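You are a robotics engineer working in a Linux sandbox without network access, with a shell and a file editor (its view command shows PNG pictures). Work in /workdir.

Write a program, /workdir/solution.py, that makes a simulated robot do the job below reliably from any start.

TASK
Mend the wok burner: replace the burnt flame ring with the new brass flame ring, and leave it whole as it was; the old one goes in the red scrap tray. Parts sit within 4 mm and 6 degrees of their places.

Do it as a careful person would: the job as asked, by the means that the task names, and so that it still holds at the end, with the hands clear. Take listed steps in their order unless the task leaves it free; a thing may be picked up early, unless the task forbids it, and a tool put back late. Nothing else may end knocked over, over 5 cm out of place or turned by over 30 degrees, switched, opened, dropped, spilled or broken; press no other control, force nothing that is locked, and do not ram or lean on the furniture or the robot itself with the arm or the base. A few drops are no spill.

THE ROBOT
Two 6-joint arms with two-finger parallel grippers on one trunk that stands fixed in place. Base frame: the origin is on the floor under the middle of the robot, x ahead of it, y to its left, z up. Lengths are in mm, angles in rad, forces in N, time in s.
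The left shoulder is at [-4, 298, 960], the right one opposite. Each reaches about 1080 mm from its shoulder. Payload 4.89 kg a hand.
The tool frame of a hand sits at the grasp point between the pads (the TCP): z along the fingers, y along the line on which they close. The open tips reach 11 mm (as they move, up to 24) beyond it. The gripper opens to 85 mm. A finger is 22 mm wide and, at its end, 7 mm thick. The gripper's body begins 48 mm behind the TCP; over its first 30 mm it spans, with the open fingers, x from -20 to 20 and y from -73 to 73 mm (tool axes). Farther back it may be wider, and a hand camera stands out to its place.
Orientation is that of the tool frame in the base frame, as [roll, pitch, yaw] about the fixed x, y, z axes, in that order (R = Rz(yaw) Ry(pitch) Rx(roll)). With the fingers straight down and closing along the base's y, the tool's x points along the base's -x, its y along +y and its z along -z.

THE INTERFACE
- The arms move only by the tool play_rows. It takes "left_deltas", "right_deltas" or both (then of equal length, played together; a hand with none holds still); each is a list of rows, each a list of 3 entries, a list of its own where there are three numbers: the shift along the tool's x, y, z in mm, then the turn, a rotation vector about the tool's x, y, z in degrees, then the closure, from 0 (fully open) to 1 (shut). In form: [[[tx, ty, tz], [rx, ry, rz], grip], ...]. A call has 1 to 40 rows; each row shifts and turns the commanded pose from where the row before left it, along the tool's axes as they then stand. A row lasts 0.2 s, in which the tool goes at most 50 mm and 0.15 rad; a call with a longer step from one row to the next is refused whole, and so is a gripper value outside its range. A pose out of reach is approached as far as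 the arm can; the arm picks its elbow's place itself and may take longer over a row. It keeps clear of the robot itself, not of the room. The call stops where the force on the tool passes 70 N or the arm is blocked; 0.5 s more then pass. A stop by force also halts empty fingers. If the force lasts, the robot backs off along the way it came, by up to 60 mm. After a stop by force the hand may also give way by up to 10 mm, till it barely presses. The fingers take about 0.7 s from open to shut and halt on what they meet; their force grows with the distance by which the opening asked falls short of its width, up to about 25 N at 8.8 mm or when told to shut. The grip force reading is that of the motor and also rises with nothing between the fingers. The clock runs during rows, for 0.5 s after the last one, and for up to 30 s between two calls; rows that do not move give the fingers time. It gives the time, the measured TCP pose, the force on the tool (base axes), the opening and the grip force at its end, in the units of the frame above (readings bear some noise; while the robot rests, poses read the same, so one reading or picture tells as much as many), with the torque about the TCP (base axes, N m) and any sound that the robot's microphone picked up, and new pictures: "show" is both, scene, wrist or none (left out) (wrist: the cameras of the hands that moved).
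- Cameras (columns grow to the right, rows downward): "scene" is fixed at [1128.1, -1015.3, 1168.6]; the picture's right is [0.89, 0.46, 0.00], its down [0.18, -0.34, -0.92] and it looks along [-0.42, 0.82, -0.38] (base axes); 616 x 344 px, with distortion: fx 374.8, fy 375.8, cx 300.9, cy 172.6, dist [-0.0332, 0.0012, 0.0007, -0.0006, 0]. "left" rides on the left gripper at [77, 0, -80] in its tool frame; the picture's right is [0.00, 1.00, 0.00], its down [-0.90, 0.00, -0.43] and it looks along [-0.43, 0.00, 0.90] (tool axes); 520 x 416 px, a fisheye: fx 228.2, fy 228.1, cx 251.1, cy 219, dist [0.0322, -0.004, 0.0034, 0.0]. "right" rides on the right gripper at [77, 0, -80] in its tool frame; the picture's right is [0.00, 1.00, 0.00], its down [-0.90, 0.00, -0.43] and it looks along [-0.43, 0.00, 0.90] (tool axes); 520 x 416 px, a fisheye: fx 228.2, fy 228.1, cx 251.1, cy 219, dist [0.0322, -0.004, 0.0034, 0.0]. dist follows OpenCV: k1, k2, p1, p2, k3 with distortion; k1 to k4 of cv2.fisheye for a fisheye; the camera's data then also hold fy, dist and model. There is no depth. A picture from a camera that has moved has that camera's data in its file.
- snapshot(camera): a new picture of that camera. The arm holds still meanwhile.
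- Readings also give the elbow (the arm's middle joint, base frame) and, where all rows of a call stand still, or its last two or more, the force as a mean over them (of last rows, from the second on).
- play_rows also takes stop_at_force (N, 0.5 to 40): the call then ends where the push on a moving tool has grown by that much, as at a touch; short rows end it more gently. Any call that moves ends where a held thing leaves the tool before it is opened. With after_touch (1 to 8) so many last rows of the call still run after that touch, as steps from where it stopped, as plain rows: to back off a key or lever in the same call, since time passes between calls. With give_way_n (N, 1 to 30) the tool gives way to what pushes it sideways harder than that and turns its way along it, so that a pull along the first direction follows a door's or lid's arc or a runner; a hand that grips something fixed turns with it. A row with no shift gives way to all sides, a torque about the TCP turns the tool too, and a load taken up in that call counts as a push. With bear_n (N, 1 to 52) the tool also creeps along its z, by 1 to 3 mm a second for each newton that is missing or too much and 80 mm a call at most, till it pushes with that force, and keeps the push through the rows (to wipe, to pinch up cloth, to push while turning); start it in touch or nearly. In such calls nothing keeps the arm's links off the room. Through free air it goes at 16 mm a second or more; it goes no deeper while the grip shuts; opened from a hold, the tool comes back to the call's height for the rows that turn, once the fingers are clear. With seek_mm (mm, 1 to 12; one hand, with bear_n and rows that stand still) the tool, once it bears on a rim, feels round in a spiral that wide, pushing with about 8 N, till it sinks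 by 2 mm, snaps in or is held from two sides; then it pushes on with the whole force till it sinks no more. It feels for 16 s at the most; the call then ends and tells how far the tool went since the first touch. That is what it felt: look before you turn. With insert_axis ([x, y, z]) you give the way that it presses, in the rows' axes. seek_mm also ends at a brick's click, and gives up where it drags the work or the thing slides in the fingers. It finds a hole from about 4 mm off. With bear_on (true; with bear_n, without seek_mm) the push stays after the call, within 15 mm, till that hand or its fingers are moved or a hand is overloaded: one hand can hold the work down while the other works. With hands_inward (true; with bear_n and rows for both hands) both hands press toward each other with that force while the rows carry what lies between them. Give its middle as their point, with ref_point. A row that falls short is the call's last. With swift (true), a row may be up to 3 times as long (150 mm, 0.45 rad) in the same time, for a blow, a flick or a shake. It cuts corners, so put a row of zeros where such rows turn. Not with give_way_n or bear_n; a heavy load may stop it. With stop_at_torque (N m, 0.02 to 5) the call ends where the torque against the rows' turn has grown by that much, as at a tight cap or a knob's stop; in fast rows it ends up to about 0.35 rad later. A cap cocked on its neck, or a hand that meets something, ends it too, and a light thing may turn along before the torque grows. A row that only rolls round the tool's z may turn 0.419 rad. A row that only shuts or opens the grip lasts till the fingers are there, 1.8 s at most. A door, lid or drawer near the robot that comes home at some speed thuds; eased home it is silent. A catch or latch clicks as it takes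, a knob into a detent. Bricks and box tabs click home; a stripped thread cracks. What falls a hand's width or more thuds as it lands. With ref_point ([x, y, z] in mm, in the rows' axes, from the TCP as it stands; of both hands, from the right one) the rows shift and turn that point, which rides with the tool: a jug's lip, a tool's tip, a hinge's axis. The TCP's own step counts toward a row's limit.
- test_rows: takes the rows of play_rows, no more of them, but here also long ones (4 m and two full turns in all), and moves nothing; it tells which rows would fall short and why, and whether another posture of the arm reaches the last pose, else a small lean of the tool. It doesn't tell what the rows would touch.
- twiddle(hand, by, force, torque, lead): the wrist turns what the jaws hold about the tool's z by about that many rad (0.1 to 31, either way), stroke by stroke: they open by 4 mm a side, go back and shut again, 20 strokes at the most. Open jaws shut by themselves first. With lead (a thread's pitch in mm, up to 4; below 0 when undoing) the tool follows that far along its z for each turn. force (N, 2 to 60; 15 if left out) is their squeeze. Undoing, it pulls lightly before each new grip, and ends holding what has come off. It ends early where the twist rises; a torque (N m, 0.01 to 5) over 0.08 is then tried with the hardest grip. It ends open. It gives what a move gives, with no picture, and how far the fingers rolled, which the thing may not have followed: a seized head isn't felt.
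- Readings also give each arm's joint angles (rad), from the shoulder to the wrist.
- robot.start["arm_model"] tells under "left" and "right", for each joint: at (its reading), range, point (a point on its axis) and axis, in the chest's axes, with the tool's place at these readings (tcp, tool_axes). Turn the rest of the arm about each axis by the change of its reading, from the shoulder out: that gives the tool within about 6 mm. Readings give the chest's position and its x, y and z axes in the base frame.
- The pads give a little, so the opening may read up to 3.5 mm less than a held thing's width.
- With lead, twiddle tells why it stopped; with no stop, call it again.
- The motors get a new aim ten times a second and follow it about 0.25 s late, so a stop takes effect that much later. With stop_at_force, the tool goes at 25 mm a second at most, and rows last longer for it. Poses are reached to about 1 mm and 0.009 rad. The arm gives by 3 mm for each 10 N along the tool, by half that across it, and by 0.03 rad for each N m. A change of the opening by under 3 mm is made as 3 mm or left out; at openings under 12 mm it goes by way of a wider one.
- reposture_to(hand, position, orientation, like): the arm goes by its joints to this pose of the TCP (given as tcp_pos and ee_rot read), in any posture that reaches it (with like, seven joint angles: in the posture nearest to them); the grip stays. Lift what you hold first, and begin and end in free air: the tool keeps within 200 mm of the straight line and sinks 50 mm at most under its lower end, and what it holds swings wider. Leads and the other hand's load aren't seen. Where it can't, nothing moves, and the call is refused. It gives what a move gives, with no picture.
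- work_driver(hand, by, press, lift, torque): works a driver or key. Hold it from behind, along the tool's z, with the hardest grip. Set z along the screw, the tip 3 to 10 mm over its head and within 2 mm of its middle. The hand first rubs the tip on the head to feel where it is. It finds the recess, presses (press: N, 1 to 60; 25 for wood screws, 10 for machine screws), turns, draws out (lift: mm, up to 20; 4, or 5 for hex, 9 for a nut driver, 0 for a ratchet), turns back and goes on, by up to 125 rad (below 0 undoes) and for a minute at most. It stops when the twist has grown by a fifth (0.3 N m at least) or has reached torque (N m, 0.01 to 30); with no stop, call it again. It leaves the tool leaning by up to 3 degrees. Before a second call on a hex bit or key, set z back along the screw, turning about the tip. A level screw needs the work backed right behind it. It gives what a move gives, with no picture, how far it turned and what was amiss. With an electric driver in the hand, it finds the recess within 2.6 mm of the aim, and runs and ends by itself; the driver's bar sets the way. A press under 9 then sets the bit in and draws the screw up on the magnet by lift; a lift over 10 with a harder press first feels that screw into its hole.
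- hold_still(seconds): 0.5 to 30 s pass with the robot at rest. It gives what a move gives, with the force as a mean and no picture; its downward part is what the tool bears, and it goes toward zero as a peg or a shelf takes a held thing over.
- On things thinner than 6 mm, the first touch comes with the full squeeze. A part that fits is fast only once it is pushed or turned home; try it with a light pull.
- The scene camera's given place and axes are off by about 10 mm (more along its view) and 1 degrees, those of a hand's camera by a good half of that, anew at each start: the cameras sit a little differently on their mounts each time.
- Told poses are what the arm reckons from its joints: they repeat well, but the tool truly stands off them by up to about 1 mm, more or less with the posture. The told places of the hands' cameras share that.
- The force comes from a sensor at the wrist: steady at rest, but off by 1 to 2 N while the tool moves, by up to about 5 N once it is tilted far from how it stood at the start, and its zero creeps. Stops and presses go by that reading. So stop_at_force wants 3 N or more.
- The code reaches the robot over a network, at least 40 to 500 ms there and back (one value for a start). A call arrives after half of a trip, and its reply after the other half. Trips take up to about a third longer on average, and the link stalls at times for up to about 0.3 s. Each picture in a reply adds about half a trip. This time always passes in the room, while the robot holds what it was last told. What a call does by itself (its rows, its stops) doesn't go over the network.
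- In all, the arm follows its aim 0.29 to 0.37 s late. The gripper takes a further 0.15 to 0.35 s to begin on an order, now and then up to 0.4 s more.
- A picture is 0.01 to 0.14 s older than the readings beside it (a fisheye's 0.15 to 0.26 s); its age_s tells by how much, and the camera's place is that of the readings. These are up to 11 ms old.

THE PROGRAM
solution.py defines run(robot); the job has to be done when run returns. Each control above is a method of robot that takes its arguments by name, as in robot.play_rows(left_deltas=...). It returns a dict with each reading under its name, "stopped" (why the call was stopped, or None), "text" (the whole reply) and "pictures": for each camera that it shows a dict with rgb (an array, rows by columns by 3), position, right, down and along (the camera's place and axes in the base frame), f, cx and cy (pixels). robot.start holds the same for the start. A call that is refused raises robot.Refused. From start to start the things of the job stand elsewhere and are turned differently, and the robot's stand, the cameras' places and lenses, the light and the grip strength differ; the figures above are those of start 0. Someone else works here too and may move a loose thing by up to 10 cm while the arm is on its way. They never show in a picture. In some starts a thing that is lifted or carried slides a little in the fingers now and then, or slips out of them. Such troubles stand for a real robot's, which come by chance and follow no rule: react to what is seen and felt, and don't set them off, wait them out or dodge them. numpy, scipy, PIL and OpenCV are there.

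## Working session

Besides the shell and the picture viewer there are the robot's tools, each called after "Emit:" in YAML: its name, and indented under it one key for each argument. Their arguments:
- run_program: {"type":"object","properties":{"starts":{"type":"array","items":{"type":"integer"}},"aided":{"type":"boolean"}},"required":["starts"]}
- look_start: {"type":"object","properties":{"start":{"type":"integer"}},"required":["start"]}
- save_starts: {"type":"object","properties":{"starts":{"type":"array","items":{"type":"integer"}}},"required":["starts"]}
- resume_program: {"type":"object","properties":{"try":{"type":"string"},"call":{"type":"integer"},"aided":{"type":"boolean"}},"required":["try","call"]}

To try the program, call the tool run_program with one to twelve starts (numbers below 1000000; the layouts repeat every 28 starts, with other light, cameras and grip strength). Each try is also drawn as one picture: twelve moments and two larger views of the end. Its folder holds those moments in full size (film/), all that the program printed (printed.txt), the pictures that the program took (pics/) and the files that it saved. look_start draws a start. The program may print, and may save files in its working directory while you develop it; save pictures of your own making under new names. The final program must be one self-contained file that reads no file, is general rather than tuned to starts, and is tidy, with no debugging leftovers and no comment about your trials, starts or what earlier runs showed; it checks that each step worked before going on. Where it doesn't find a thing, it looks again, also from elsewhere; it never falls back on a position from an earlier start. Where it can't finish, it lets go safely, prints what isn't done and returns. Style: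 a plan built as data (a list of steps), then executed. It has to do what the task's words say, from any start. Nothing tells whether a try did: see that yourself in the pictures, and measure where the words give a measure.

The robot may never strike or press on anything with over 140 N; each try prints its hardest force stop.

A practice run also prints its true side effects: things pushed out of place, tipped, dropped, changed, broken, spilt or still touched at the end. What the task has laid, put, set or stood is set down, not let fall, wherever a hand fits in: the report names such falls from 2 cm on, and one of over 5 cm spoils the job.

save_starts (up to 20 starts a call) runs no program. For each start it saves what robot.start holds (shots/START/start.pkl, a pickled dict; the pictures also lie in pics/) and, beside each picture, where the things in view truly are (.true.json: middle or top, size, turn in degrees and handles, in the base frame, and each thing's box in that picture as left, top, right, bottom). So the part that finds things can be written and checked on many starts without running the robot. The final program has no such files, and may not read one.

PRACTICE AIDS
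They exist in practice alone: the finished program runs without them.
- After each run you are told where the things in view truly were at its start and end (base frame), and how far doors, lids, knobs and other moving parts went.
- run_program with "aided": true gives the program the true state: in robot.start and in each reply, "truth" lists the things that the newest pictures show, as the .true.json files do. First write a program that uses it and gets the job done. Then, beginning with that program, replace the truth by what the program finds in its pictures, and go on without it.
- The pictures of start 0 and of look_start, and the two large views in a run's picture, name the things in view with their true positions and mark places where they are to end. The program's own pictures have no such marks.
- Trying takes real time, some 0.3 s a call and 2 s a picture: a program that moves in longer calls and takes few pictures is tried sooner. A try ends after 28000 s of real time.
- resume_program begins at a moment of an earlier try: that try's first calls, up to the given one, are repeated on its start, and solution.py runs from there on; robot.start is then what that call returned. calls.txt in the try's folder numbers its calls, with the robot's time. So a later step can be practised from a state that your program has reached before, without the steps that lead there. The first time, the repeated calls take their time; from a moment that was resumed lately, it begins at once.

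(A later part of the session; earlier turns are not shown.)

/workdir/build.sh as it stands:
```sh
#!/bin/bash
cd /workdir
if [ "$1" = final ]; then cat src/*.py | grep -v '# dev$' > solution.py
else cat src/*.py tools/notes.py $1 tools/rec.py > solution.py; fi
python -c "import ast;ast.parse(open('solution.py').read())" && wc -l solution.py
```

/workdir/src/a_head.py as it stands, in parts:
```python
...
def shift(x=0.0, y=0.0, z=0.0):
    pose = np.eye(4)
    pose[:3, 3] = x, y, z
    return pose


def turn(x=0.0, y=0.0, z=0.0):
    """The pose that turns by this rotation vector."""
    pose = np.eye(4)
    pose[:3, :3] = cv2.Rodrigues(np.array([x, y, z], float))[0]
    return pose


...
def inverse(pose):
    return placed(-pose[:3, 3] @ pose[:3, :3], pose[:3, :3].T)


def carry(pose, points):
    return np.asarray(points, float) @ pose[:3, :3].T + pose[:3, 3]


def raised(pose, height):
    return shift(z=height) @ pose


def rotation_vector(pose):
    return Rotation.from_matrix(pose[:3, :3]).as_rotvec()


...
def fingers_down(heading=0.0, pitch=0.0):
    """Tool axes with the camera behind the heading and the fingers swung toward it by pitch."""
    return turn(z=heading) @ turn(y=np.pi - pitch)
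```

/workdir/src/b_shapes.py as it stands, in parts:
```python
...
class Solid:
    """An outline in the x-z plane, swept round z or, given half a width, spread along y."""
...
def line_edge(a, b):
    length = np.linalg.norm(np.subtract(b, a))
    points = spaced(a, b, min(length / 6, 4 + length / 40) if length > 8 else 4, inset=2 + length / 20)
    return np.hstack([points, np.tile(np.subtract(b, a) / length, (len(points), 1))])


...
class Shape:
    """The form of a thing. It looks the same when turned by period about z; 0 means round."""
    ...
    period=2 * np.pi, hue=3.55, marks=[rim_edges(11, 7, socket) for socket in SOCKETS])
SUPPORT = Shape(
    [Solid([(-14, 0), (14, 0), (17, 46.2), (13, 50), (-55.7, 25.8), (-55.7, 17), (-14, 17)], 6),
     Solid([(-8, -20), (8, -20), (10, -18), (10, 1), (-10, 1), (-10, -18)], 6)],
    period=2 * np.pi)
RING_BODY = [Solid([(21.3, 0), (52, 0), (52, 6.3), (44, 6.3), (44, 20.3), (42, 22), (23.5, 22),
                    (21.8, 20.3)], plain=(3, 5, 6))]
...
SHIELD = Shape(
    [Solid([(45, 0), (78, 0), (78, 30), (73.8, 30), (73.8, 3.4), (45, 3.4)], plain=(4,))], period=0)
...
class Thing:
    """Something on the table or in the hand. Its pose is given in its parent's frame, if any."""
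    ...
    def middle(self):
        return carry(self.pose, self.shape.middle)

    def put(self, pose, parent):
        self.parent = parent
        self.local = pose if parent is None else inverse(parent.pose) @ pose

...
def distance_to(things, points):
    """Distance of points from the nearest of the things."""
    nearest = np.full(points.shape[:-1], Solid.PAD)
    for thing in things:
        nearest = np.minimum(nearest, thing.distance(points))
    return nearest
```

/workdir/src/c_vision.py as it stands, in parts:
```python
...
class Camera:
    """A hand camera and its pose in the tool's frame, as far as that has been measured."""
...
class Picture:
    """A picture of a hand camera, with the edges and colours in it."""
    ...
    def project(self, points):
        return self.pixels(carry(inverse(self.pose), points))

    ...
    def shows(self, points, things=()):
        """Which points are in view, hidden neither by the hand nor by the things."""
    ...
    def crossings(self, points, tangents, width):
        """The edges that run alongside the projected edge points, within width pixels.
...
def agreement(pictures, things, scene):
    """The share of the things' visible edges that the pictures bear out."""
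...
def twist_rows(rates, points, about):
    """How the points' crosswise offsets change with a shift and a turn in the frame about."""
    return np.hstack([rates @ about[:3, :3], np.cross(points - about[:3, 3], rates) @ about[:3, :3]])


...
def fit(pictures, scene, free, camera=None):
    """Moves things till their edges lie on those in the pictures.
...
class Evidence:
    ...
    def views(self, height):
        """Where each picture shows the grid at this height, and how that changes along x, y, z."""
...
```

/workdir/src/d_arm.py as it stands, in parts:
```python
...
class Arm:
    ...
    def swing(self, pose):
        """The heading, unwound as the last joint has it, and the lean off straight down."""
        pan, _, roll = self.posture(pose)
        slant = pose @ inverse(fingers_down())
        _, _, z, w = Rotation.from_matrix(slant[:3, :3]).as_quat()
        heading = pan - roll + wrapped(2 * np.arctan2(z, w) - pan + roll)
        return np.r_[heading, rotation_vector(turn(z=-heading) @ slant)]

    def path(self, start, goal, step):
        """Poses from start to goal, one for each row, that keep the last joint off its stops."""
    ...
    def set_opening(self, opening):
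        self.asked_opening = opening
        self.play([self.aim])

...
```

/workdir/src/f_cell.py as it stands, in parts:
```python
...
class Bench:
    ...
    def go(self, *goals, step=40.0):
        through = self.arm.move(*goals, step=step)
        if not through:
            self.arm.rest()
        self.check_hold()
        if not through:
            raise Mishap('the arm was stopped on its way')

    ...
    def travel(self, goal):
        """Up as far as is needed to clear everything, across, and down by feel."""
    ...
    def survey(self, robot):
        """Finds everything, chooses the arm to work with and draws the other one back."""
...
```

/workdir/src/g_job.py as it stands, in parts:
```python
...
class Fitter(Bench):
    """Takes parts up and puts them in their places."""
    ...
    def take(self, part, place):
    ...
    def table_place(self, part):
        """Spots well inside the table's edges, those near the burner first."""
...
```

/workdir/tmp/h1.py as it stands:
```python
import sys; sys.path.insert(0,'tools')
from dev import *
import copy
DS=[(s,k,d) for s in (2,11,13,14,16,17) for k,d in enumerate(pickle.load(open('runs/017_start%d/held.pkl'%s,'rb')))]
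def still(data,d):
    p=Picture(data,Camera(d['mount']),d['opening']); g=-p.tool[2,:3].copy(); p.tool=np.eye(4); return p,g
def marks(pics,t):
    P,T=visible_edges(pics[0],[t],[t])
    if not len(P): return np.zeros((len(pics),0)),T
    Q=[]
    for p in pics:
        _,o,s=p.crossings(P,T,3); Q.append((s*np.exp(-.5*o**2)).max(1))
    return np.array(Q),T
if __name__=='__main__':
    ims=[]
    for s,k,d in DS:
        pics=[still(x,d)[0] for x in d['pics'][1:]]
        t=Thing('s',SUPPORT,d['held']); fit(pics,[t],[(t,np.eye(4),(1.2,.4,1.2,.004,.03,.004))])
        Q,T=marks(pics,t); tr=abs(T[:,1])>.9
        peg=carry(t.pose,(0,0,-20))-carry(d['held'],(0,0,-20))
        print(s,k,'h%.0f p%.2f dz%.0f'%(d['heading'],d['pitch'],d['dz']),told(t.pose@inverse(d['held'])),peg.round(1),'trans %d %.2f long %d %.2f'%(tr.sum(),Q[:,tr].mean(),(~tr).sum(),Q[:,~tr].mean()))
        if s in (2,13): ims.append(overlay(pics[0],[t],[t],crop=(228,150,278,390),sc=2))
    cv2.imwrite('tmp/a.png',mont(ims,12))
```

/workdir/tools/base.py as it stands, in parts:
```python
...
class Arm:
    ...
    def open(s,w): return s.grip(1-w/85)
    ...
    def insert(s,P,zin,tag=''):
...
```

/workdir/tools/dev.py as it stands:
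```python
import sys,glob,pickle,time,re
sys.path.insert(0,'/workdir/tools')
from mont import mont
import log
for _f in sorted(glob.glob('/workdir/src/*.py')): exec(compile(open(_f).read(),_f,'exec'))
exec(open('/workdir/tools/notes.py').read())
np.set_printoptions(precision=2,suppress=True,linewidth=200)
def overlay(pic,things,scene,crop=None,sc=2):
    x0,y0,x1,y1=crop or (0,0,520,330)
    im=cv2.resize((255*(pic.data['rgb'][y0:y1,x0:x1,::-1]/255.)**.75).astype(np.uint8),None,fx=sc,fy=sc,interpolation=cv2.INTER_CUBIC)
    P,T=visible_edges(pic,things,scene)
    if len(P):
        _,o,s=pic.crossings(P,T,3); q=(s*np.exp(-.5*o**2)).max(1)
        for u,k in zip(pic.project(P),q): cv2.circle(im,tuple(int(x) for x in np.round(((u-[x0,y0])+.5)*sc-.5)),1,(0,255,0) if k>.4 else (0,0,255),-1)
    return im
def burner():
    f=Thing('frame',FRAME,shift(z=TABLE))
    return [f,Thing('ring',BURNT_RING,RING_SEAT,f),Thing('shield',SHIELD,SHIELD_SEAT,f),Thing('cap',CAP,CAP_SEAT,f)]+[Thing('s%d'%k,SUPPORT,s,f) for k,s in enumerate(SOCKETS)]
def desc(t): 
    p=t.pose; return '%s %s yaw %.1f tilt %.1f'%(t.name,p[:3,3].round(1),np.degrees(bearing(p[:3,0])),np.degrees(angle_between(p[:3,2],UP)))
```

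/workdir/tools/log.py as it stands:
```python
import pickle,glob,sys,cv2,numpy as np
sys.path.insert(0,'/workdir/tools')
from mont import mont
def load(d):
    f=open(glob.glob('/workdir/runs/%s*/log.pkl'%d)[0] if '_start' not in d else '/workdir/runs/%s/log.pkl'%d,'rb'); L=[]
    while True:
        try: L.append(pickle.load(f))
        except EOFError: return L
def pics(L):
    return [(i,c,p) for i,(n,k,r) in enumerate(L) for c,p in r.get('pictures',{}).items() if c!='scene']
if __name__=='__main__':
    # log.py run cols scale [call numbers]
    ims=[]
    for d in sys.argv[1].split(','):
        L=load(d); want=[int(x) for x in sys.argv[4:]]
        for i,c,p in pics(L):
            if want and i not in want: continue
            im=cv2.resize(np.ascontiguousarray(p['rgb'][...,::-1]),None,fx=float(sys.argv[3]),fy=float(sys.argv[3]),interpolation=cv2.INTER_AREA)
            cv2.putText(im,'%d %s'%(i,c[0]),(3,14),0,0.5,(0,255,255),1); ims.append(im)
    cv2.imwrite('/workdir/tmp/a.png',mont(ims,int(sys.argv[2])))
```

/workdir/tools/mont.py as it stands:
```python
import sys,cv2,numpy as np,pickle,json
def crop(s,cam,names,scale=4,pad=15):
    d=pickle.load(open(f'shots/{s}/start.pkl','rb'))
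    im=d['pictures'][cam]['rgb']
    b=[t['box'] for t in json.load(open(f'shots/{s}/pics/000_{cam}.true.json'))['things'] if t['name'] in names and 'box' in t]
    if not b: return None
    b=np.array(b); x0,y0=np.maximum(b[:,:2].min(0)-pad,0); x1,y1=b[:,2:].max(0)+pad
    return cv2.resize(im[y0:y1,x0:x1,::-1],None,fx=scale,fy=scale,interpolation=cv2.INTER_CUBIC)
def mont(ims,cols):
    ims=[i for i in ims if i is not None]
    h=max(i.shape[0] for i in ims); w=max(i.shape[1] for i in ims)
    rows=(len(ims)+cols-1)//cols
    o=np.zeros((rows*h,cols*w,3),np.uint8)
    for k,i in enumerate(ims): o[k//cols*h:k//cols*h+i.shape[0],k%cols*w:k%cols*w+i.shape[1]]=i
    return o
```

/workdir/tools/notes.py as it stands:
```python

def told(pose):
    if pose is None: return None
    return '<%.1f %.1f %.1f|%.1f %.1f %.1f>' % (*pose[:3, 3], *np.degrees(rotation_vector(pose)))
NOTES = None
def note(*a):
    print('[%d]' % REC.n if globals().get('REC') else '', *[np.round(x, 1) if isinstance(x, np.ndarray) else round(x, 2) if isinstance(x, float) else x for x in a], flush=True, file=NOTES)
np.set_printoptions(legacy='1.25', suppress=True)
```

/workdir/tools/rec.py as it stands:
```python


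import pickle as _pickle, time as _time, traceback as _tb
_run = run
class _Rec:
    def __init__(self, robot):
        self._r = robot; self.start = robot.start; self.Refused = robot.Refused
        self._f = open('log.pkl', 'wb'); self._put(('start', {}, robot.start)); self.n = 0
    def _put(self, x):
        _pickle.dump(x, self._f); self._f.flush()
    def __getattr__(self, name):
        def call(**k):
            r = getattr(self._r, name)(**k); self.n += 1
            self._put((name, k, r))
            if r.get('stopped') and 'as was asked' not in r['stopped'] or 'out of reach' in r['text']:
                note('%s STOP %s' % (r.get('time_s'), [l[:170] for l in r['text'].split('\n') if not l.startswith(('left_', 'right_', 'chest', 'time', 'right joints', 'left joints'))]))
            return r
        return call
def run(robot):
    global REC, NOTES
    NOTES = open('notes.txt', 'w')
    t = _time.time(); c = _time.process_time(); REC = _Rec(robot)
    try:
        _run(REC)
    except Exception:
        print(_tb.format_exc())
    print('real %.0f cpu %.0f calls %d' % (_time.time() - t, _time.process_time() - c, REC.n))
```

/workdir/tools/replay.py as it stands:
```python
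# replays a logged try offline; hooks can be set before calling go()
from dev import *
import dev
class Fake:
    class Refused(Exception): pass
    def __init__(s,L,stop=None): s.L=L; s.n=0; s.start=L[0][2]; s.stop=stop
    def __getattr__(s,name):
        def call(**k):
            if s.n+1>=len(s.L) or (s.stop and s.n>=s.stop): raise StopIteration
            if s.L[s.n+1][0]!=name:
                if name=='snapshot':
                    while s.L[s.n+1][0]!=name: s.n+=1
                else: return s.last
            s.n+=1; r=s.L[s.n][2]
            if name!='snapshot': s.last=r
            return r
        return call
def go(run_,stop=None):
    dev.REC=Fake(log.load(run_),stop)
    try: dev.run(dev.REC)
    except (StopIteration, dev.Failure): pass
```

View /workdir/tmp/a.png

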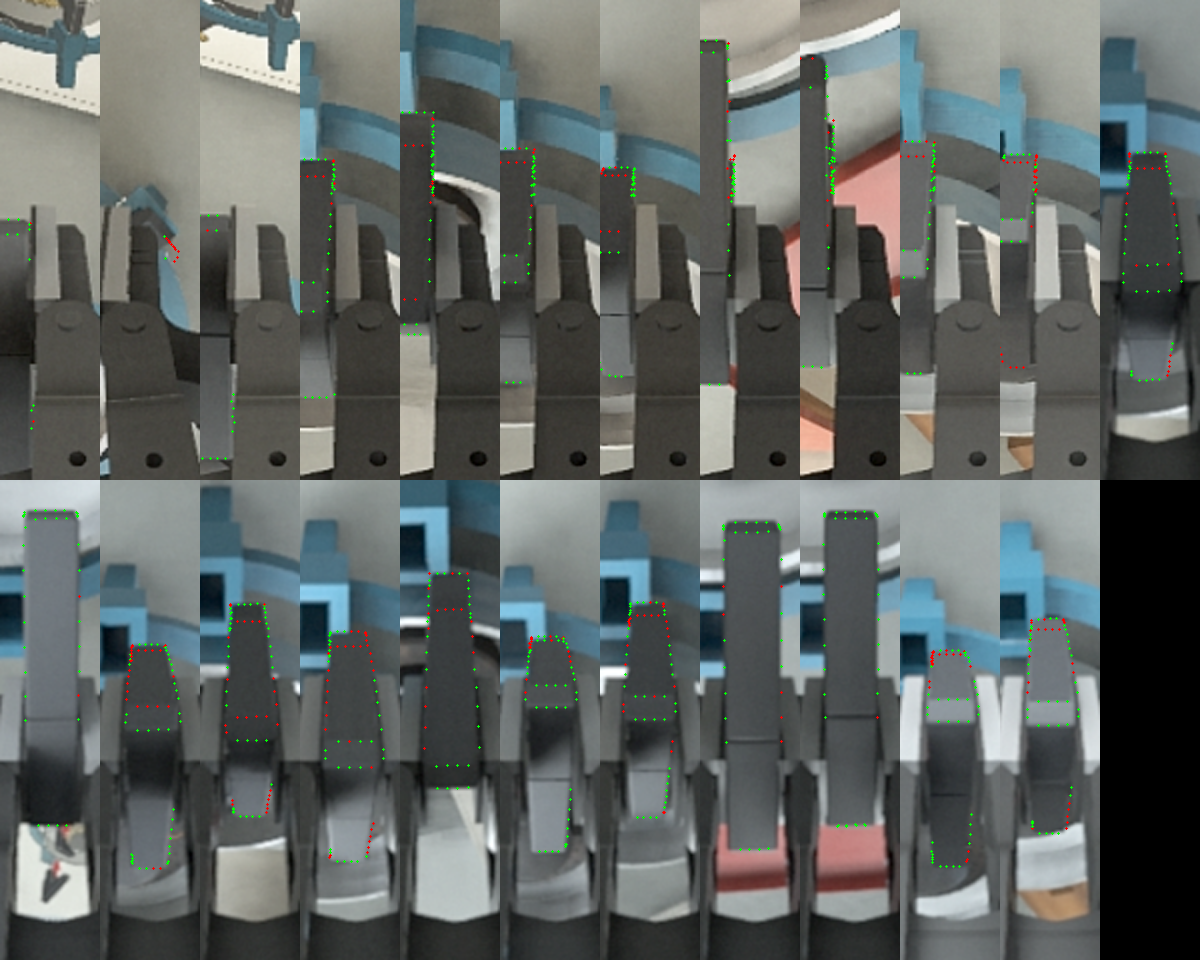

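```bash
cd /workdir && cat > tmp/x2.py <<'E'

def run(robot):
    f = Fitter(robot); f.survey(robot); arm = f.arm
    plan = f.plan(); part = f.supports[0]
    f.take(part, plan[0].place)
    others = [t for t in f.scene if t is not part]
    for pose in f.table_place(f.shield).poses:
        if distance_to(others, carry(pose, SHIELD.skin)).min() > 38: break
    spot = pose[:3, 3]
    tool = shift(*spot + (0, 0, 53 + 15)) @ fingers_down(arm.swing(arm.aim)[0])
    f.travel(tool)
    f.load = None; part.put(part.pose, None); arm.set_opening(60); f.go(raised(arm.aim, 60))
    D = dict(spot=spot, mount=arm.camera.mount, things=[(t.name, t.pose) for t in f.scene], pics=[])
    part.local = None
    for side in [(250, 0, 0), (150, 0, -0.1), (150, 1.5, -0.1), (150, -1.5, -0.1), (150, 2.8, -0.1), (150, 0.7, 0.3)]:
        D['pics'] += [p.data for p in f.views(spot, [side])]
    _pickle.dump(D, open('lay.pkl', 'wb'))
E
./build.sh tmp/x2.py
```

```text
1312 solution.py
```

Emit:
run_program:
  starts: [0,3]

```text
start 0: the program ran to its end; ended at 111 s after 40 calls; force stops 0; side effects: none; picture: runs/018_start0/film.png
truly, at the start (base frame, mm): wok burner frame middle [836.0, -240.0, 782.0], turned -60.0 degrees; wind shield middle [844.0, -236.0, 821.0], turned -60.0 degrees; brass flame ring middle [568.0, -92.0, 751.0], turned 34.0 degrees; burner cap middle [844.0, -236.0, 826.0], turned -60.0 degrees; pan support middle [917.0, -194.0, 840.0], turned 30.0 degrees; pan support middle [771.0, -193.0, 840.0], turned 150.0 degrees; pan support middle [843.0, -321.0, 840.0], turned -90.0 degrees; burnt flame ring middle [844.0, -236.0, 811.0], turned -60.0 degrees; red scrap tray top [1030.0, -440.0, 744.0], turned -41.0 degrees; slotted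 block middle [700.0, 7.0, 753.0], turned -45.0 degrees
truly, at the end (base frame, mm): wok burner frame middle [836.0, -240.0, 782.0], turned -60.0 degrees; wind shield middle [844.0, -236.0, 821.0], turned -60.0 degrees; brass flame ring middle [568.0, -92.0, 751.0], turned 34.0 degrees; burner cap middle [844.0, -236.0, 826.0], turned -60.0 degrees; pan support middle [419.0, 34.0, 761.0], turned 30.0 degrees; pan support middle [771.0, -193.0, 840.0], turned 150.0 degrees; pan support middle [843.0, -321.0, 840.0], turned -90.0 degrees; burnt flame ring middle [844.0, -236.0, 811.0], turned -60.0 degrees; red scrap tray top [1030.0, -440.0, 744.0], turned -41.0 degrees; slotted block middle [700.0, 7.0, 753.0], turned -45.0 degrees
real 112 cpu 14 calls 40

start 3: the program ran to its end; ended at 108 s after 39 calls; force stops 0; side effects: none; picture: runs/018_start3/film.png
truly, at the start (base frame, mm): wok burner frame middle [801.0, 242.0, 782.0], turned 13.0 degrees; wind shield middle [799.0, 251.0, 821.0], turned 13.0 degrees; brass flame ring middle [506.0, 175.0, 751.0], turned -119.0 degrees; burner cap middle [799.0, 251.0, 826.0], turned 13.0 degrees; pan support middle [781.0, 333.0, 840.0], turned 103.0 degrees; pan support middle [737.0, 194.0, 840.0], turned -137.0 degrees; pan support middle [880.0, 226.0, 840.0], turned -17.0 degrees; burnt flame ring middle [799.0, 251.0, 811.0], turned 13.0 degrees; red scrap tray top [1100.0, 292.0, 744.0], turned -10.0 degrees; slotted block middle [540.0, 350.0, 753.0], turned 0.0 degrees
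truly, at the end (base frame, mm): wok burner frame middle [801.0, 242.0, 782.0], turned 13.0 degrees; wind shield middle [799.0, 251.0, 821.0], turned 13.0 degrees; brass flame ring middle [506.0, 175.0, 751.0], turned -119.0 degrees; burner cap middle [799.0, 251.0, 826.0], turned 13.0 degrees; pan support middle [469.0, 467.0, 761.0], turned 103.0 degrees; pan support middle [737.0, 194.0, 840.0], turned -137.0 degrees; pan support middle [880.0, 226.0, 840.0], turned -17.0 degrees; burnt flame ring middle [799.0, 251.0, 811.0], turned 13.0 degrees; red scrap tray top [1100.0, 292.0, 744.0], turned -10.0 degrees; slotted block middle [540.0, 350.0, 753.0], turned 0.0 degrees; leaflet middle [787.0, 591.0, 873.0], turned 16.0 degrees
real 114 cpu 14 calls 39
```

```bash
cd /workdir && python - <<'E'
import sys; sys.path.insert(0,'tools')
from dev import *
ims=[]
for s in (0,3):
    D=pickle.load(open('runs/018_start%d/lay.pkl'%s,'rb'))
    for d in D['pics']:
        ims.append(cv2.resize((255*(d['rgb'][40:260,120:400,::-1]/255.)**.7).astype(np.uint8),None,fx=1.2,fy=1.2,interpolation=cv2.INTER_CUBIC))
cv2.imwrite('tmp/a.png',mont(ims,6))
E
```

```text
(no output)
```

View /workdir/tmp/a.png

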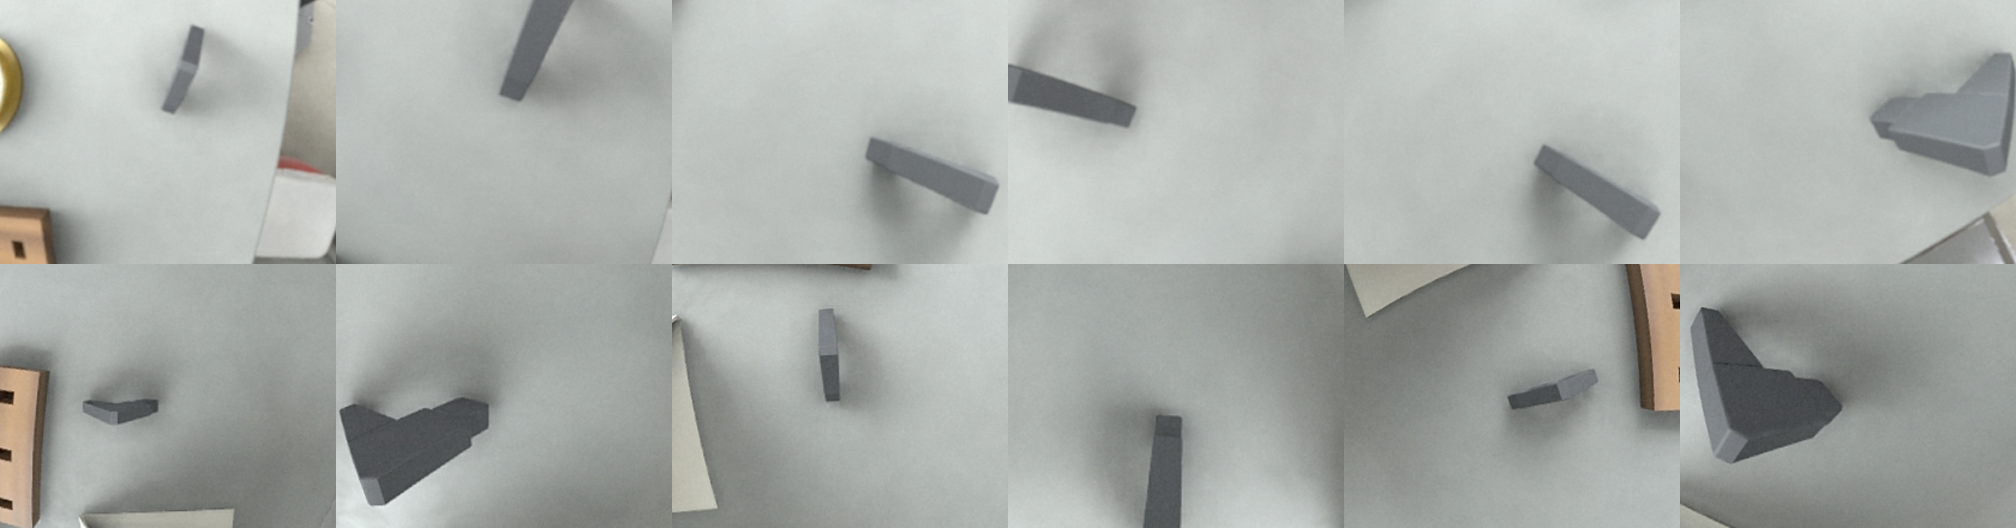

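```bash
cd /workdir && cat > tmp/m1.py <<'E'
import sys; sys.path.insert(0,'tools')
from dev import *
ims=[]; out=[]
for s,mid,yaw in ((0,(419,34,761),30),(3,(469,467,761),103)):
    D=pickle.load(open('runs/018_start%d/lay.pkl'%s,'rb'))
    pics=[Picture(d,Camera(D['mount']),85) for d in D['pics']]
    R=turn(z=np.radians(yaw))@turn(y=-0.66); pose=shift(*np.subtract(mid,carry(R,SUPPORT.middle)))@R
    t=Thing('s',SUPPORT,pose)
    for sp in (2,1): fit(pics,[t],[(t,t.pose@shift(*SUPPORT.middle),(sp,sp,sp,.02*sp,.02*sp,.02*sp))])
    print(desc(t),agreement(pics,[t],[t]),carry(t.pose,SUPPORT.skin)[:,2].min()); out.append(t.pose)
    for k in ((5,) if s==0 else (1,5)):
        p=pics[k]; c=p.project(t.middle[None])[0].astype(int); x0=min(max(c[0]-80,0),360); y0=max(c[1]-80,0)
        ims.append(overlay(p,[t],[t],crop=(x0,y0,x0+160,y0+160),sc=4))
cv2.imwrite('tmp/a.png',np.hstack(ims)); pickle.dump(out,open('tmp/lay_poses.pkl','wb'))
E
python tmp/m1.py
```

```text
s [439.5  46.1 760.8] yaw 30.7 tilt 36.6 0.6945010641052028 739.9457993266611
s [462.8 490.9 761.1] yaw 102.7 tilt 36.7 0.6760267085556532 740.2415334776719
```

View /workdir/tmp/a.png

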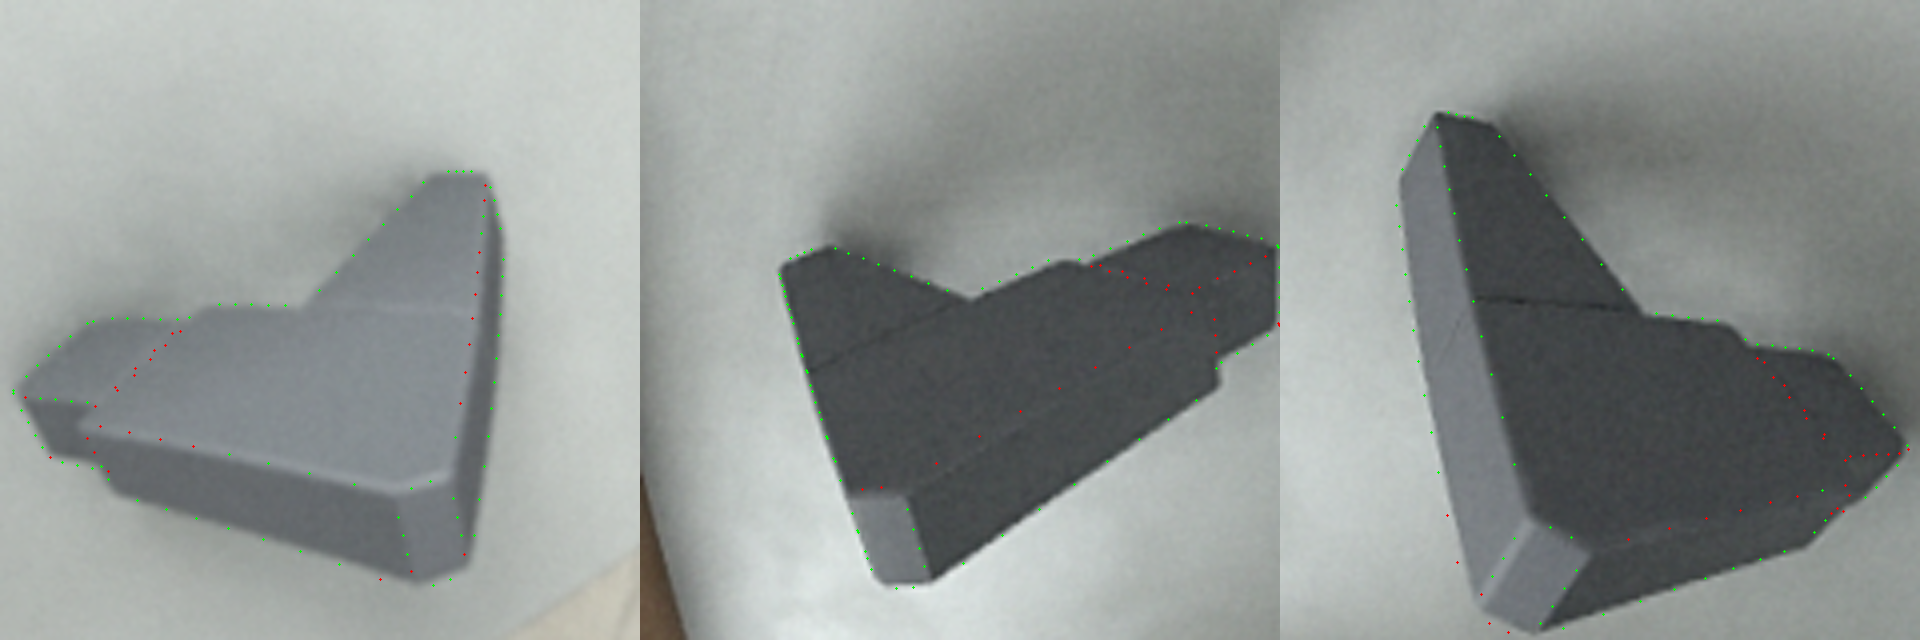

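```bash
cd /workdir && cat > tmp/m2.py <<'E'
import sys; sys.path.insert(0,'tools'); sys.path.insert(0,'tmp')
from h1 import *
from scipy.optimize import least_squares
names='sx1 sx2 ox oz tx tz ax az az2 ix iz h px1 px2 pz pc1 pc2 pcz ph seam'.split()
q0=np.array([-14,14,17,46.2,13,50,-55.7,25.8,17,-14,17,6,-10,10,-20,-8,8,-18,6,-14.])
def lines(q):
    sx1,sx2,ox,oz,tx,tz,ax,az,az2,ix,iz,h,px1,px2,pz,pc1,pc2,pcz,ph,seam=q
    B=[(sx1,0),(sx2,0),(ox,oz),(tx,tz),(ax,az),(ax,az2),(ix,iz)]; P=[(-10,0),(px1,pcz),(pc1,pz),(pc2,pz),(px2,pcz),(10,0)]
    L=[((x,-h,z),(x,h,z)) for x,z in B]+[((x,-ph,z),(x,ph,z)) for x,z in P[1:5]]
    for sg in (-1,1):
        L+=[((a[0],sg*h,a[1]),(b[0],sg*h,b[1])) for a,b in zip(B[1:],B[2:]+B[:1])]
        L+=[((a[0],sg*(h if a[1]==0 else ph),a[1]),(b[0],sg*(h if b[1]==0 else ph),b[1])) for a,b in zip(P,P[1:])]
    sz=az+(seam-ax)*(tz-az)/(tx-ax); L+=[((seam,-h,sz),(seam,h,sz))]
    return np.array(L)
F=np.array([.2,.4,.6,.8])
def pts(q):
    L=lines(q); P=L[:,None,0]+F[:,None]*(L[:,None,1]-L[:,None,0]); T=L[:,1]-L[:,0]; T/=np.linalg.norm(T,axis=1,keepdims=True)
    return P.reshape(-1,3),np.repeat(T,4,0)
G=[]
for s,pose in zip((0,3),pickle.load(open('tmp/lay_poses.pkl','rb'))):
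    D=pickle.load(open('runs/018_start%d/lay.pkl'%s,'rb'))
    for d in D['pics']: G.append(([Picture(d,Camera(D['mount']),85)],pose,np.array([.7,.7,.7,.004,.004,.004])))
for s,k,d in DS:
    if (s,k) in ((2,1),(14,7),(16,3)): continue
    G.append(([still(x,d)[0] for x in d['pics'][1:]],d['held'],np.array([.8,.8,.8,.006,.008,.006])))
x=np.r_[q0,np.zeros(6*len(G))]; nq=len(q0)
def pose_of(x,g): v=x[nq+6*g:nq+6*g+6]; return G[g][1]@shift(*v[:3])@turn(*v[3:])
for it in range(4):
    P,T=pts(x[:nq]); J=[];R=[];W=[]
    dP=np.array([(pts(x[:nq]+e*.01)[0]-P)/.01 for e in np.eye(nq)])
    for g,(pics,_,sg) in enumerate(G):
        pose=pose_of(x,g); t=Thing('s',SUPPORT,pose)
        for p in pics:
            w=carry(pose,P); seen=p.shows(w+0.5*(p.pose[:3,3]-w)/np.linalg.norm(p.pose[:3,3]-w,axis=1,keepdims=True),[t])
            if not seen.any(): continue
            rate,o,st=p.crossings(w[seen],T[seen]@pose[:3,:3].T,4); b=(st*np.exp(-.5*(o/2)**2)).argmax(1); i=np.arange(len(b)); o=o[i,b]; st=st[i,b]
            j=np.zeros((len(o),len(x))); j[:,:nq]=np.einsum('nk,qnk->nq',rate@pose[:3,:3],dP[:,seen]); j[:,nq+6*g:nq+6*g+6]=twist_rows(rate,w[seen],pose)
            J.append(j);R.append(o);W.append(st/(1+(o/1.0)**2)*(4 if g<12 else 1))
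    J=np.vstack(J);R=np.concatenate(R);W=np.concatenate(W)
    pr=1/np.r_[np.full(nq,1.5),np.concatenate([g[2] for g in G])]**2
    H=J.T@(J*W[:,None])+np.diag(pr); x+=np.linalg.solve(H,J.T@(W*R)-pr*(x-np.r_[q0,np.zeros(6*len(G))]))
    print(it,np.sqrt((W*R*R).sum()/W.sum()),W.sum())
sd=np.sqrt(np.diag(np.linalg.inv(H)))
print(', '.join('%s %.1f>%.2f(%.2f)'%(n,a,b,c) for n,a,b,c in zip(names,q0,x,sd)))
print(np.mean(x[nq+72:].reshape(-1,6),0),np.std(x[nq+72:].reshape(-1,6),0)*[1,1,1,57,57,57])
E
python tmp/m2.py
```

```text
0 0.7709304827448983 4385.130224213098
1 0.6089869784367051 5043.334770042237
2 0.5638411272282077 5044.3561959340805
3 0.5508419798988787 5275.153346610329
sx1 -14.0>-13.63(0.37), sx2 14.0>14.68(0.12), ox 17.0>16.90(0.13), oz 46.2>46.22(0.13), tx 13.0>12.71(0.14), tz 50.0>50.23(0.12), ax -55.7>-55.77(0.18), az 25.8>25.89(0.16), az2 17.0>15.69(0.25), ix -14.0>-13.67(0.36), iz 17.0>16.54(0.32), h 6.0>5.86(0.01), px1 -10.0>-9.56(0.38), px2 10.0>9.19(0.18), pz -20.0>-20.05(0.31), pc1 -8.0>-7.14(0.81), pc2 8.0>6.65(0.69), pcz -18.0>-18.76(0.25), ph 6.0>5.90(0.03), seam -14.0>-14.40(0.15)
[ 0.18  0.14  0.15  0.   -0.   -0.  ] [0.53 0.47 0.52 0.36 0.36 0.28]
```

```bash
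cd /workdir && python - <<'E'
p='src/b_shapes.py'; s=open(p).read()
old=s[s.index("SUPPORT = Shape("):s.index("RING_BODY =")]
new='''SUPPORT = Shape(
    [Solid([(-14, 0), (-10, 0), (-9.3, -18.7), (-7.5, -20), (7.5, -20), (9.3, -18.7), (10, 0),
            (14.6, 0), (16.9, 46.2), (12.7, 50.2), (-55.8, 25.9), (-55.8, 16), (-14, 16.5)], 5.9)],
    period=2 * np.pi, marks=[line_edge((-14.4, -6, 40.6), (-14.4, 6, 40.6))])
'''
s=s.replace(old,new); open(p,'w').write(s)
E
cat > tmp/h2.py <<'E'
import sys; sys.path.insert(0,'tools'); sys.path.insert(0,'tmp')
from h1 import *
def score(pics,t):
    Q,T=marks(pics,t); tr=abs(T[:,1])>.9
    q=np.sqrt((Q+.05).prod(0))
    return ((q-.3)*np.where(tr,2.5,1)).sum()
def est(pics,g,prior,angles=(0,),verbose=False):
    t=Thing('s',SUPPORT); C=[]; about=shift(z=5)
    for a in angles:
      for sl in np.r_[0:33:4]:
        t.local=shift(*g*sl)@about@turn(y=a)@inverse(about)@prior
        fit(pics,[t],[(t,about,(1.0,.5,2,.004,.035,.004))])
        ch=inverse(about)@t.local@inverse(prior)@about; d=ch[:3,3]; along=d@g; side=np.linalg.norm(d-along*g); rot=np.linalg.norm(rotation_vector(ch))
        pen=4*min(abs(along)/3,1)+2*np.log1p((side/1.5)**2)+2*np.log1p((rot/.035)**2)
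        C.append((score(pics,t)-pen,pen,t.local))
    C.sort(key=lambda c:-c[0])
    return C
if __name__=='__main__':
  rng=np.random.default_rng(0); rs=float(sys.argv[1]); angles=eval(sys.argv[2]); out=[]; t0=time.time()
  for s,k,d in DS:
    if (s,k)==(2,1): continue
    pg=[still(x,d) for x in d['pics'][1:]]; pics=[p for p,g in pg]; g=pg[0][1]
    a=rng.normal()*np.radians(rs)*(d['dz']>0)
    prior=shift(*-g*d['dz'])@turn(y=a)@d['held']
    C=est(pics,g,prior,angles); b=C[0]
    peg=lambda P:carry(P,(0,0,-20))-carry(d['held'],(0,0,-20))
    alt=[c for c in C if np.linalg.norm(peg(c[2])-peg(b[2]))>3]
    e=peg(b[2])@d['held'][:3,:3]; r=np.degrees(rotation_vector(b[2]@inverse(d['held']))[1]); out.append((*e,r))
    if abs(e[0])>1.7 or abs(e[2])>2 or abs(r)>2: print(s,k,'h%.0f p%.2f dz%.0f a%.0f'%(d['heading'],d['pitch'],d['dz'],np.degrees(a)),'peg',e.round(1),'rot %.1f'%r,'score %.1f pen %.1f alt %.1f'%(b[0],b[1],alt[0][0] if alt else -99))
  print('median abs',np.median(np.abs(out),0),'t',(time.time()-t0)/len(out))
E
python tmp/h2.py 0 "(0,)" & python tmp/h2.py 6 "(0,)" > tmp/o2.txt; wait; cat tmp/o2.txt
```

```text
2 0 h3 p-0.78 dz6 a0 peg [ 0.8 -0.5  3.6] rot 1.0 score 21.6 pen 3.6 alt 17.6
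2 2 h3 p-0.71 dz19 a-0 peg [ 1.7 -0.7  3.4] rot 1.7 score 26.7 pen 5.6 alt 25.2
2 6 h3 p-0.14 dz23 a0 peg [-1.5  0.5 -2. ] rot -0.4 score 28.5 pen 5.0 alt 24.0
11 1 h3 p0.20 dz5 a0 peg [-3.2 -0.9 -2.2] rot -1.9 score 20.1 pen 7.0 alt 15.5
11 5 h3 p-0.15 dz3 a-0 peg [-1.   0.4 -2.2] rot -0.3 score 24.5 pen 4.7 alt 9.4
11 6 h0 p-0.22 dz15 a-0 peg [3.8 0.  1.1] rot -1.8 score 26.7 pen 7.6 alt 12.3
11 7 h0 p-0.14 dz14 a-0 peg [-1.6  0.2  3.6] rot 3.2 score 19.0 pen 7.3 alt 6.6
11 9 h3 p-0.25 dz5 a0 peg [ 2.6 -0.5  2. ] rot 1.2 score 26.5 pen 6.4 alt 21.1
13 1 h0 p0.03 dz5 a0 peg [ 1.9  0.1 -0.1] rot -2.2 score 36.1 pen 5.6 alt 10.0
13 9 h0 p-0.03 dz7 a-0 peg [1.3 0.1 2.3] rot -0.8 score 47.2 pen 4.6 alt 14.7
13 10 h3 p-0.26 dz15 a-0 peg [4.7 1.  3.8] rot 2.6 score 32.4 pen 8.9 alt 26.4
14 7 h3 p-0.12 dz18 a0 peg [ 3.4  0.1 -3.2] rot 3.8 score 39.0 pen 7.1 alt 33.0
16 3 h3 p0.09 dz13 a-0 peg [-1.1 -0.7 11.3] rot -1.9 score -9.6 pen 3.7 alt -9.7
17 2 h3 p-0.47 dz8 a0 peg [ 1.2 -1.1  3.4] rot 0.3 score 25.7 pen 5.5 alt 24.7
median abs [0.83 0.48 0.67 0.44] t 0.2734116680768071
2 0 h3 p-0.78 dz6 a1 peg [ 1.2 -0.5  3.8] rot 1.4 score 22.3 pen 3.2 alt 18.3
2 2 h3 p-0.71 dz19 a-1 peg [ 1.5 -0.7  3.2] rot 1.6 score 25.9 pen 6.3 alt 23.8
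2 6 h3 p-0.14 dz23 a2 peg [-1.5  0.5 -2. ] rot -0.4 score 25.4 pen 8.2 alt 21.4
2 10 h3 p-0.13 dz24 a-8 peg [-14.1  -0.1  25.3] rot -10.6 score 6.6 pen 3.6 alt 6.5
11 1 h3 p0.20 dz5 a0 peg [-2.6 -1.  -1.7] rot -0.9 score 18.6 pen 6.7 alt 16.4
11 2 h3 p0.49 dz7 a-14 peg [-9.5 -0.9 -6.6] rot -11.5 score 10.8 pen 9.0 alt 5.5
11 6 h0 p-0.22 dz15 a-3 peg [ 4.1 -0.3  2.1] rot -2.5 score 27.0 pen 4.9 alt 13.2
11 7 h0 p-0.14 dz14 a-2 peg [ 5.6 -0.   1.1] rot -2.0 score 29.6 pen 7.6 alt 14.7
11 9 h3 p-0.25 dz5 a6 peg [ 2.6 -0.5  1.6] rot 1.3 score 22.6 pen 8.3 alt 17.8
13 2 h3 p-0.19 dz8 a5 peg [1.9 0.1 1.5] rot 1.1 score 31.0 pen 7.5 alt 15.6
13 9 h0 p-0.03 dz7 a-1 peg [1.4 0.1 2.3] rot -1.0 score 47.5 pen 4.2 alt 14.0
13 10 h3 p-0.26 dz15 a-1 peg [4.6 1.  3.7] rot 2.6 score 31.1 pen 10.1 alt 6.8
14 5 h3 p-0.03 dz3 a9 peg [ 9.4 -0.2  3.8] rot 9.0 score 10.9 pen 0.5 alt -2.5
14 6 h3 p0.31 dz7 a-8 peg [-4.6  0.3  5.6] rot -6.5 score 5.9 pen 5.8 alt 5.2
14 7 h3 p-0.12 dz18 a9 peg [ 3.9  0.1 -2.6] rot 4.0 score 31.8 pen 11.4 alt 31.7
16 3 h3 p0.09 dz13 a-2 peg [-4.9 -0.9  7.9] rot -4.4 score -7.9 pen 6.8 alt -13.0
17 1 h3 p-0.26 dz5 a12 peg [10.1 -0.5 -2. ] rot 8.4 score 8.2 pen 7.5 alt 7.8
17 2 h3 p-0.47 dz8 a11 peg [10.4 -0.6  8.8] rot 6.9 score 12.5 pen 5.9 alt 3.4
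median abs [0.98 0.49 1.18 0.84] t 0.27661326953342985
```

```bash
cd /workdir && ls runs/008_start0 runs/008_start0/pics | head -40; tail -12 runs/008_start0/calls.txt | cut -c1-150; grep -i -E "left the|slip|drop|thud" runs/008_start0/printed.txt | cut -c1-300 | head
```

```text
runs/008_start0:
b_bare.pkl
b_bare2.pkl
b_nocap.pkl
b_noshield.pkl
b_noshield2.pkl
blk_full.pkl
blk_full2.pkl
calls.txt
cap1.pkl
cap2.pkl
film
film.png
pics
printed.txt
r_at.pkl
r_grip.pkl
r_lift.pkl
r_side.pkl
s0_in.pkl
s0_left.pkl
s0_slot.pkl
s1_in.pkl
s1_left.pkl
s1_slot.pkl
s2_in.pkl
s2_left.pkl
s2_slot.pkl
sh_at.pkl
sh_grip.pkl
sh_lift.pkl
sh_side.pkl
shield1.pkl
shield2.pkl
solution.py

runs/008_start0/pics:
000_left.json
000_left.png
000_right.json
100 173.8 s snapshot
101 177.8 s play_rows
102 182.8 s play_rows
103 184.0 s hold_still
104 184.2 s snapshot
105 189.5 s play_rows
106 193.1 s play_rows
107 194.3 s hold_still
108 194.6 s snapshot
109 197.1 s play_rows
110 198.3 s hold_still
111 198.5 s snapshot
```

View /workdir/runs/008_start0/film.png

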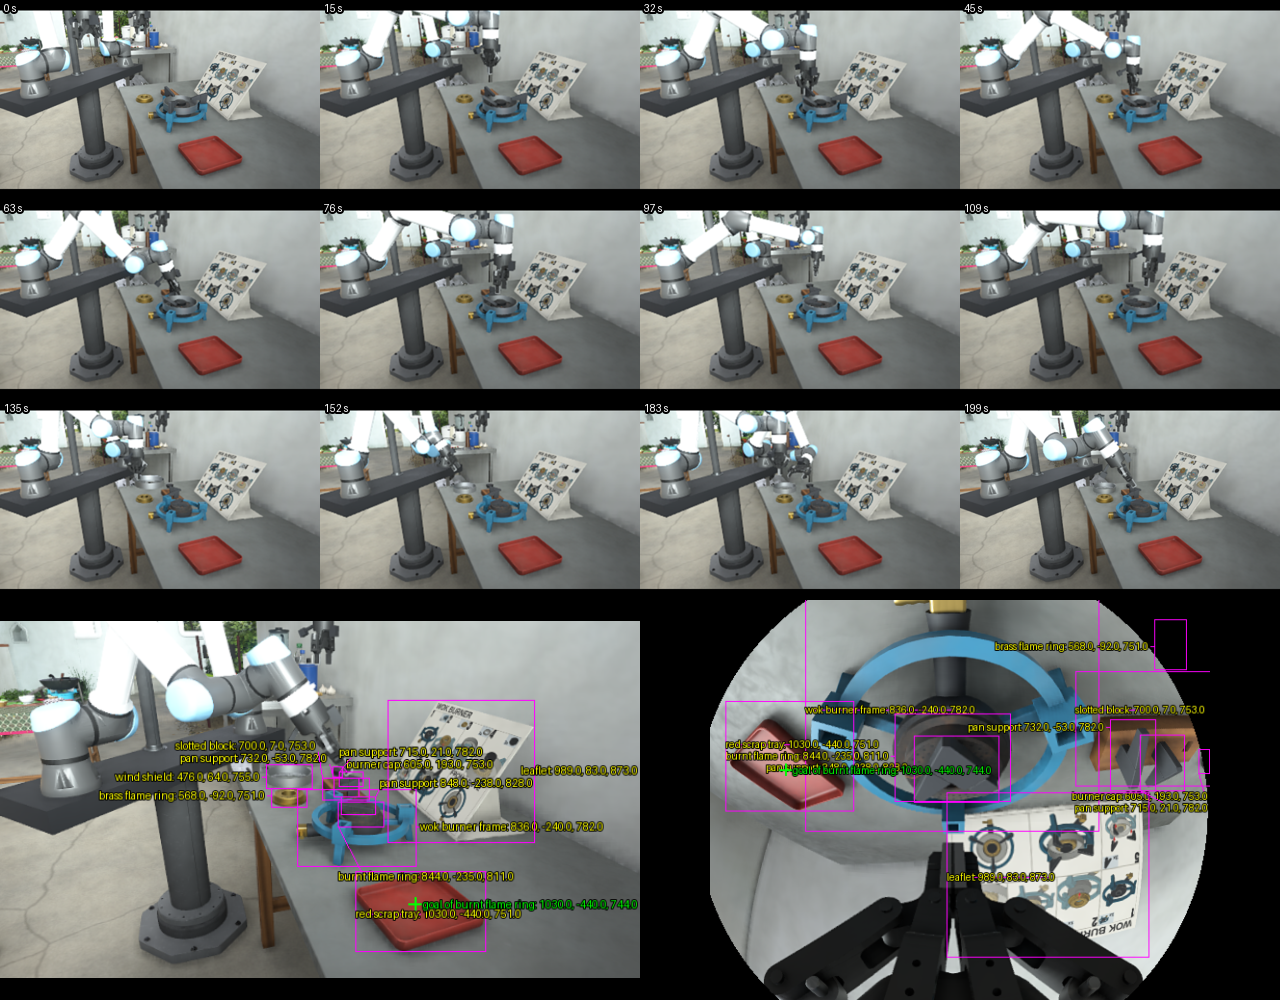

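```bash
cd /workdir && cat > tmp/t1.py <<'E'
import sys; sys.path.insert(0,'tools')
from replay import *
S={}
old=Fitter.find_table
def hook(self,pictures,things):
    try: old(self,pictures,things)
    finally: S['f']=self; S['p']=list(pictures)
    raise StopIteration
Fitter.find_table=hook
go(sys.argv[1]); f=S['f']
ims=[overlay(p,[f.table,f.tray],f.scene,crop=(0,0,520,330),sc=1) for p in S['p'][:6]]
print([round(agreement([p],[f.table],f.scene),2) for p in S['p']],[round(agreement([p],[f.tray],f.scene),2) for p in S['p']])
cv2.imwrite('tmp/a.png',mont(ims,3))
E
python tmp/t1.py 016_start12 | tail -2
```

```text
[17] search table [0.31, 0.47, 0.22, 0.14] <881.0 -285.2 739.3|0.1 -0.1 135.1>
[0.25, 0.47, 0.17, 0.59, 0.46, 0.58, 0.55, 0.27, 0.72, 0.51] [0.4, 0.75, 0.38, 0.75, 0.74, 0.59, 0.0, 0.61, 0.64, 0.6]
```

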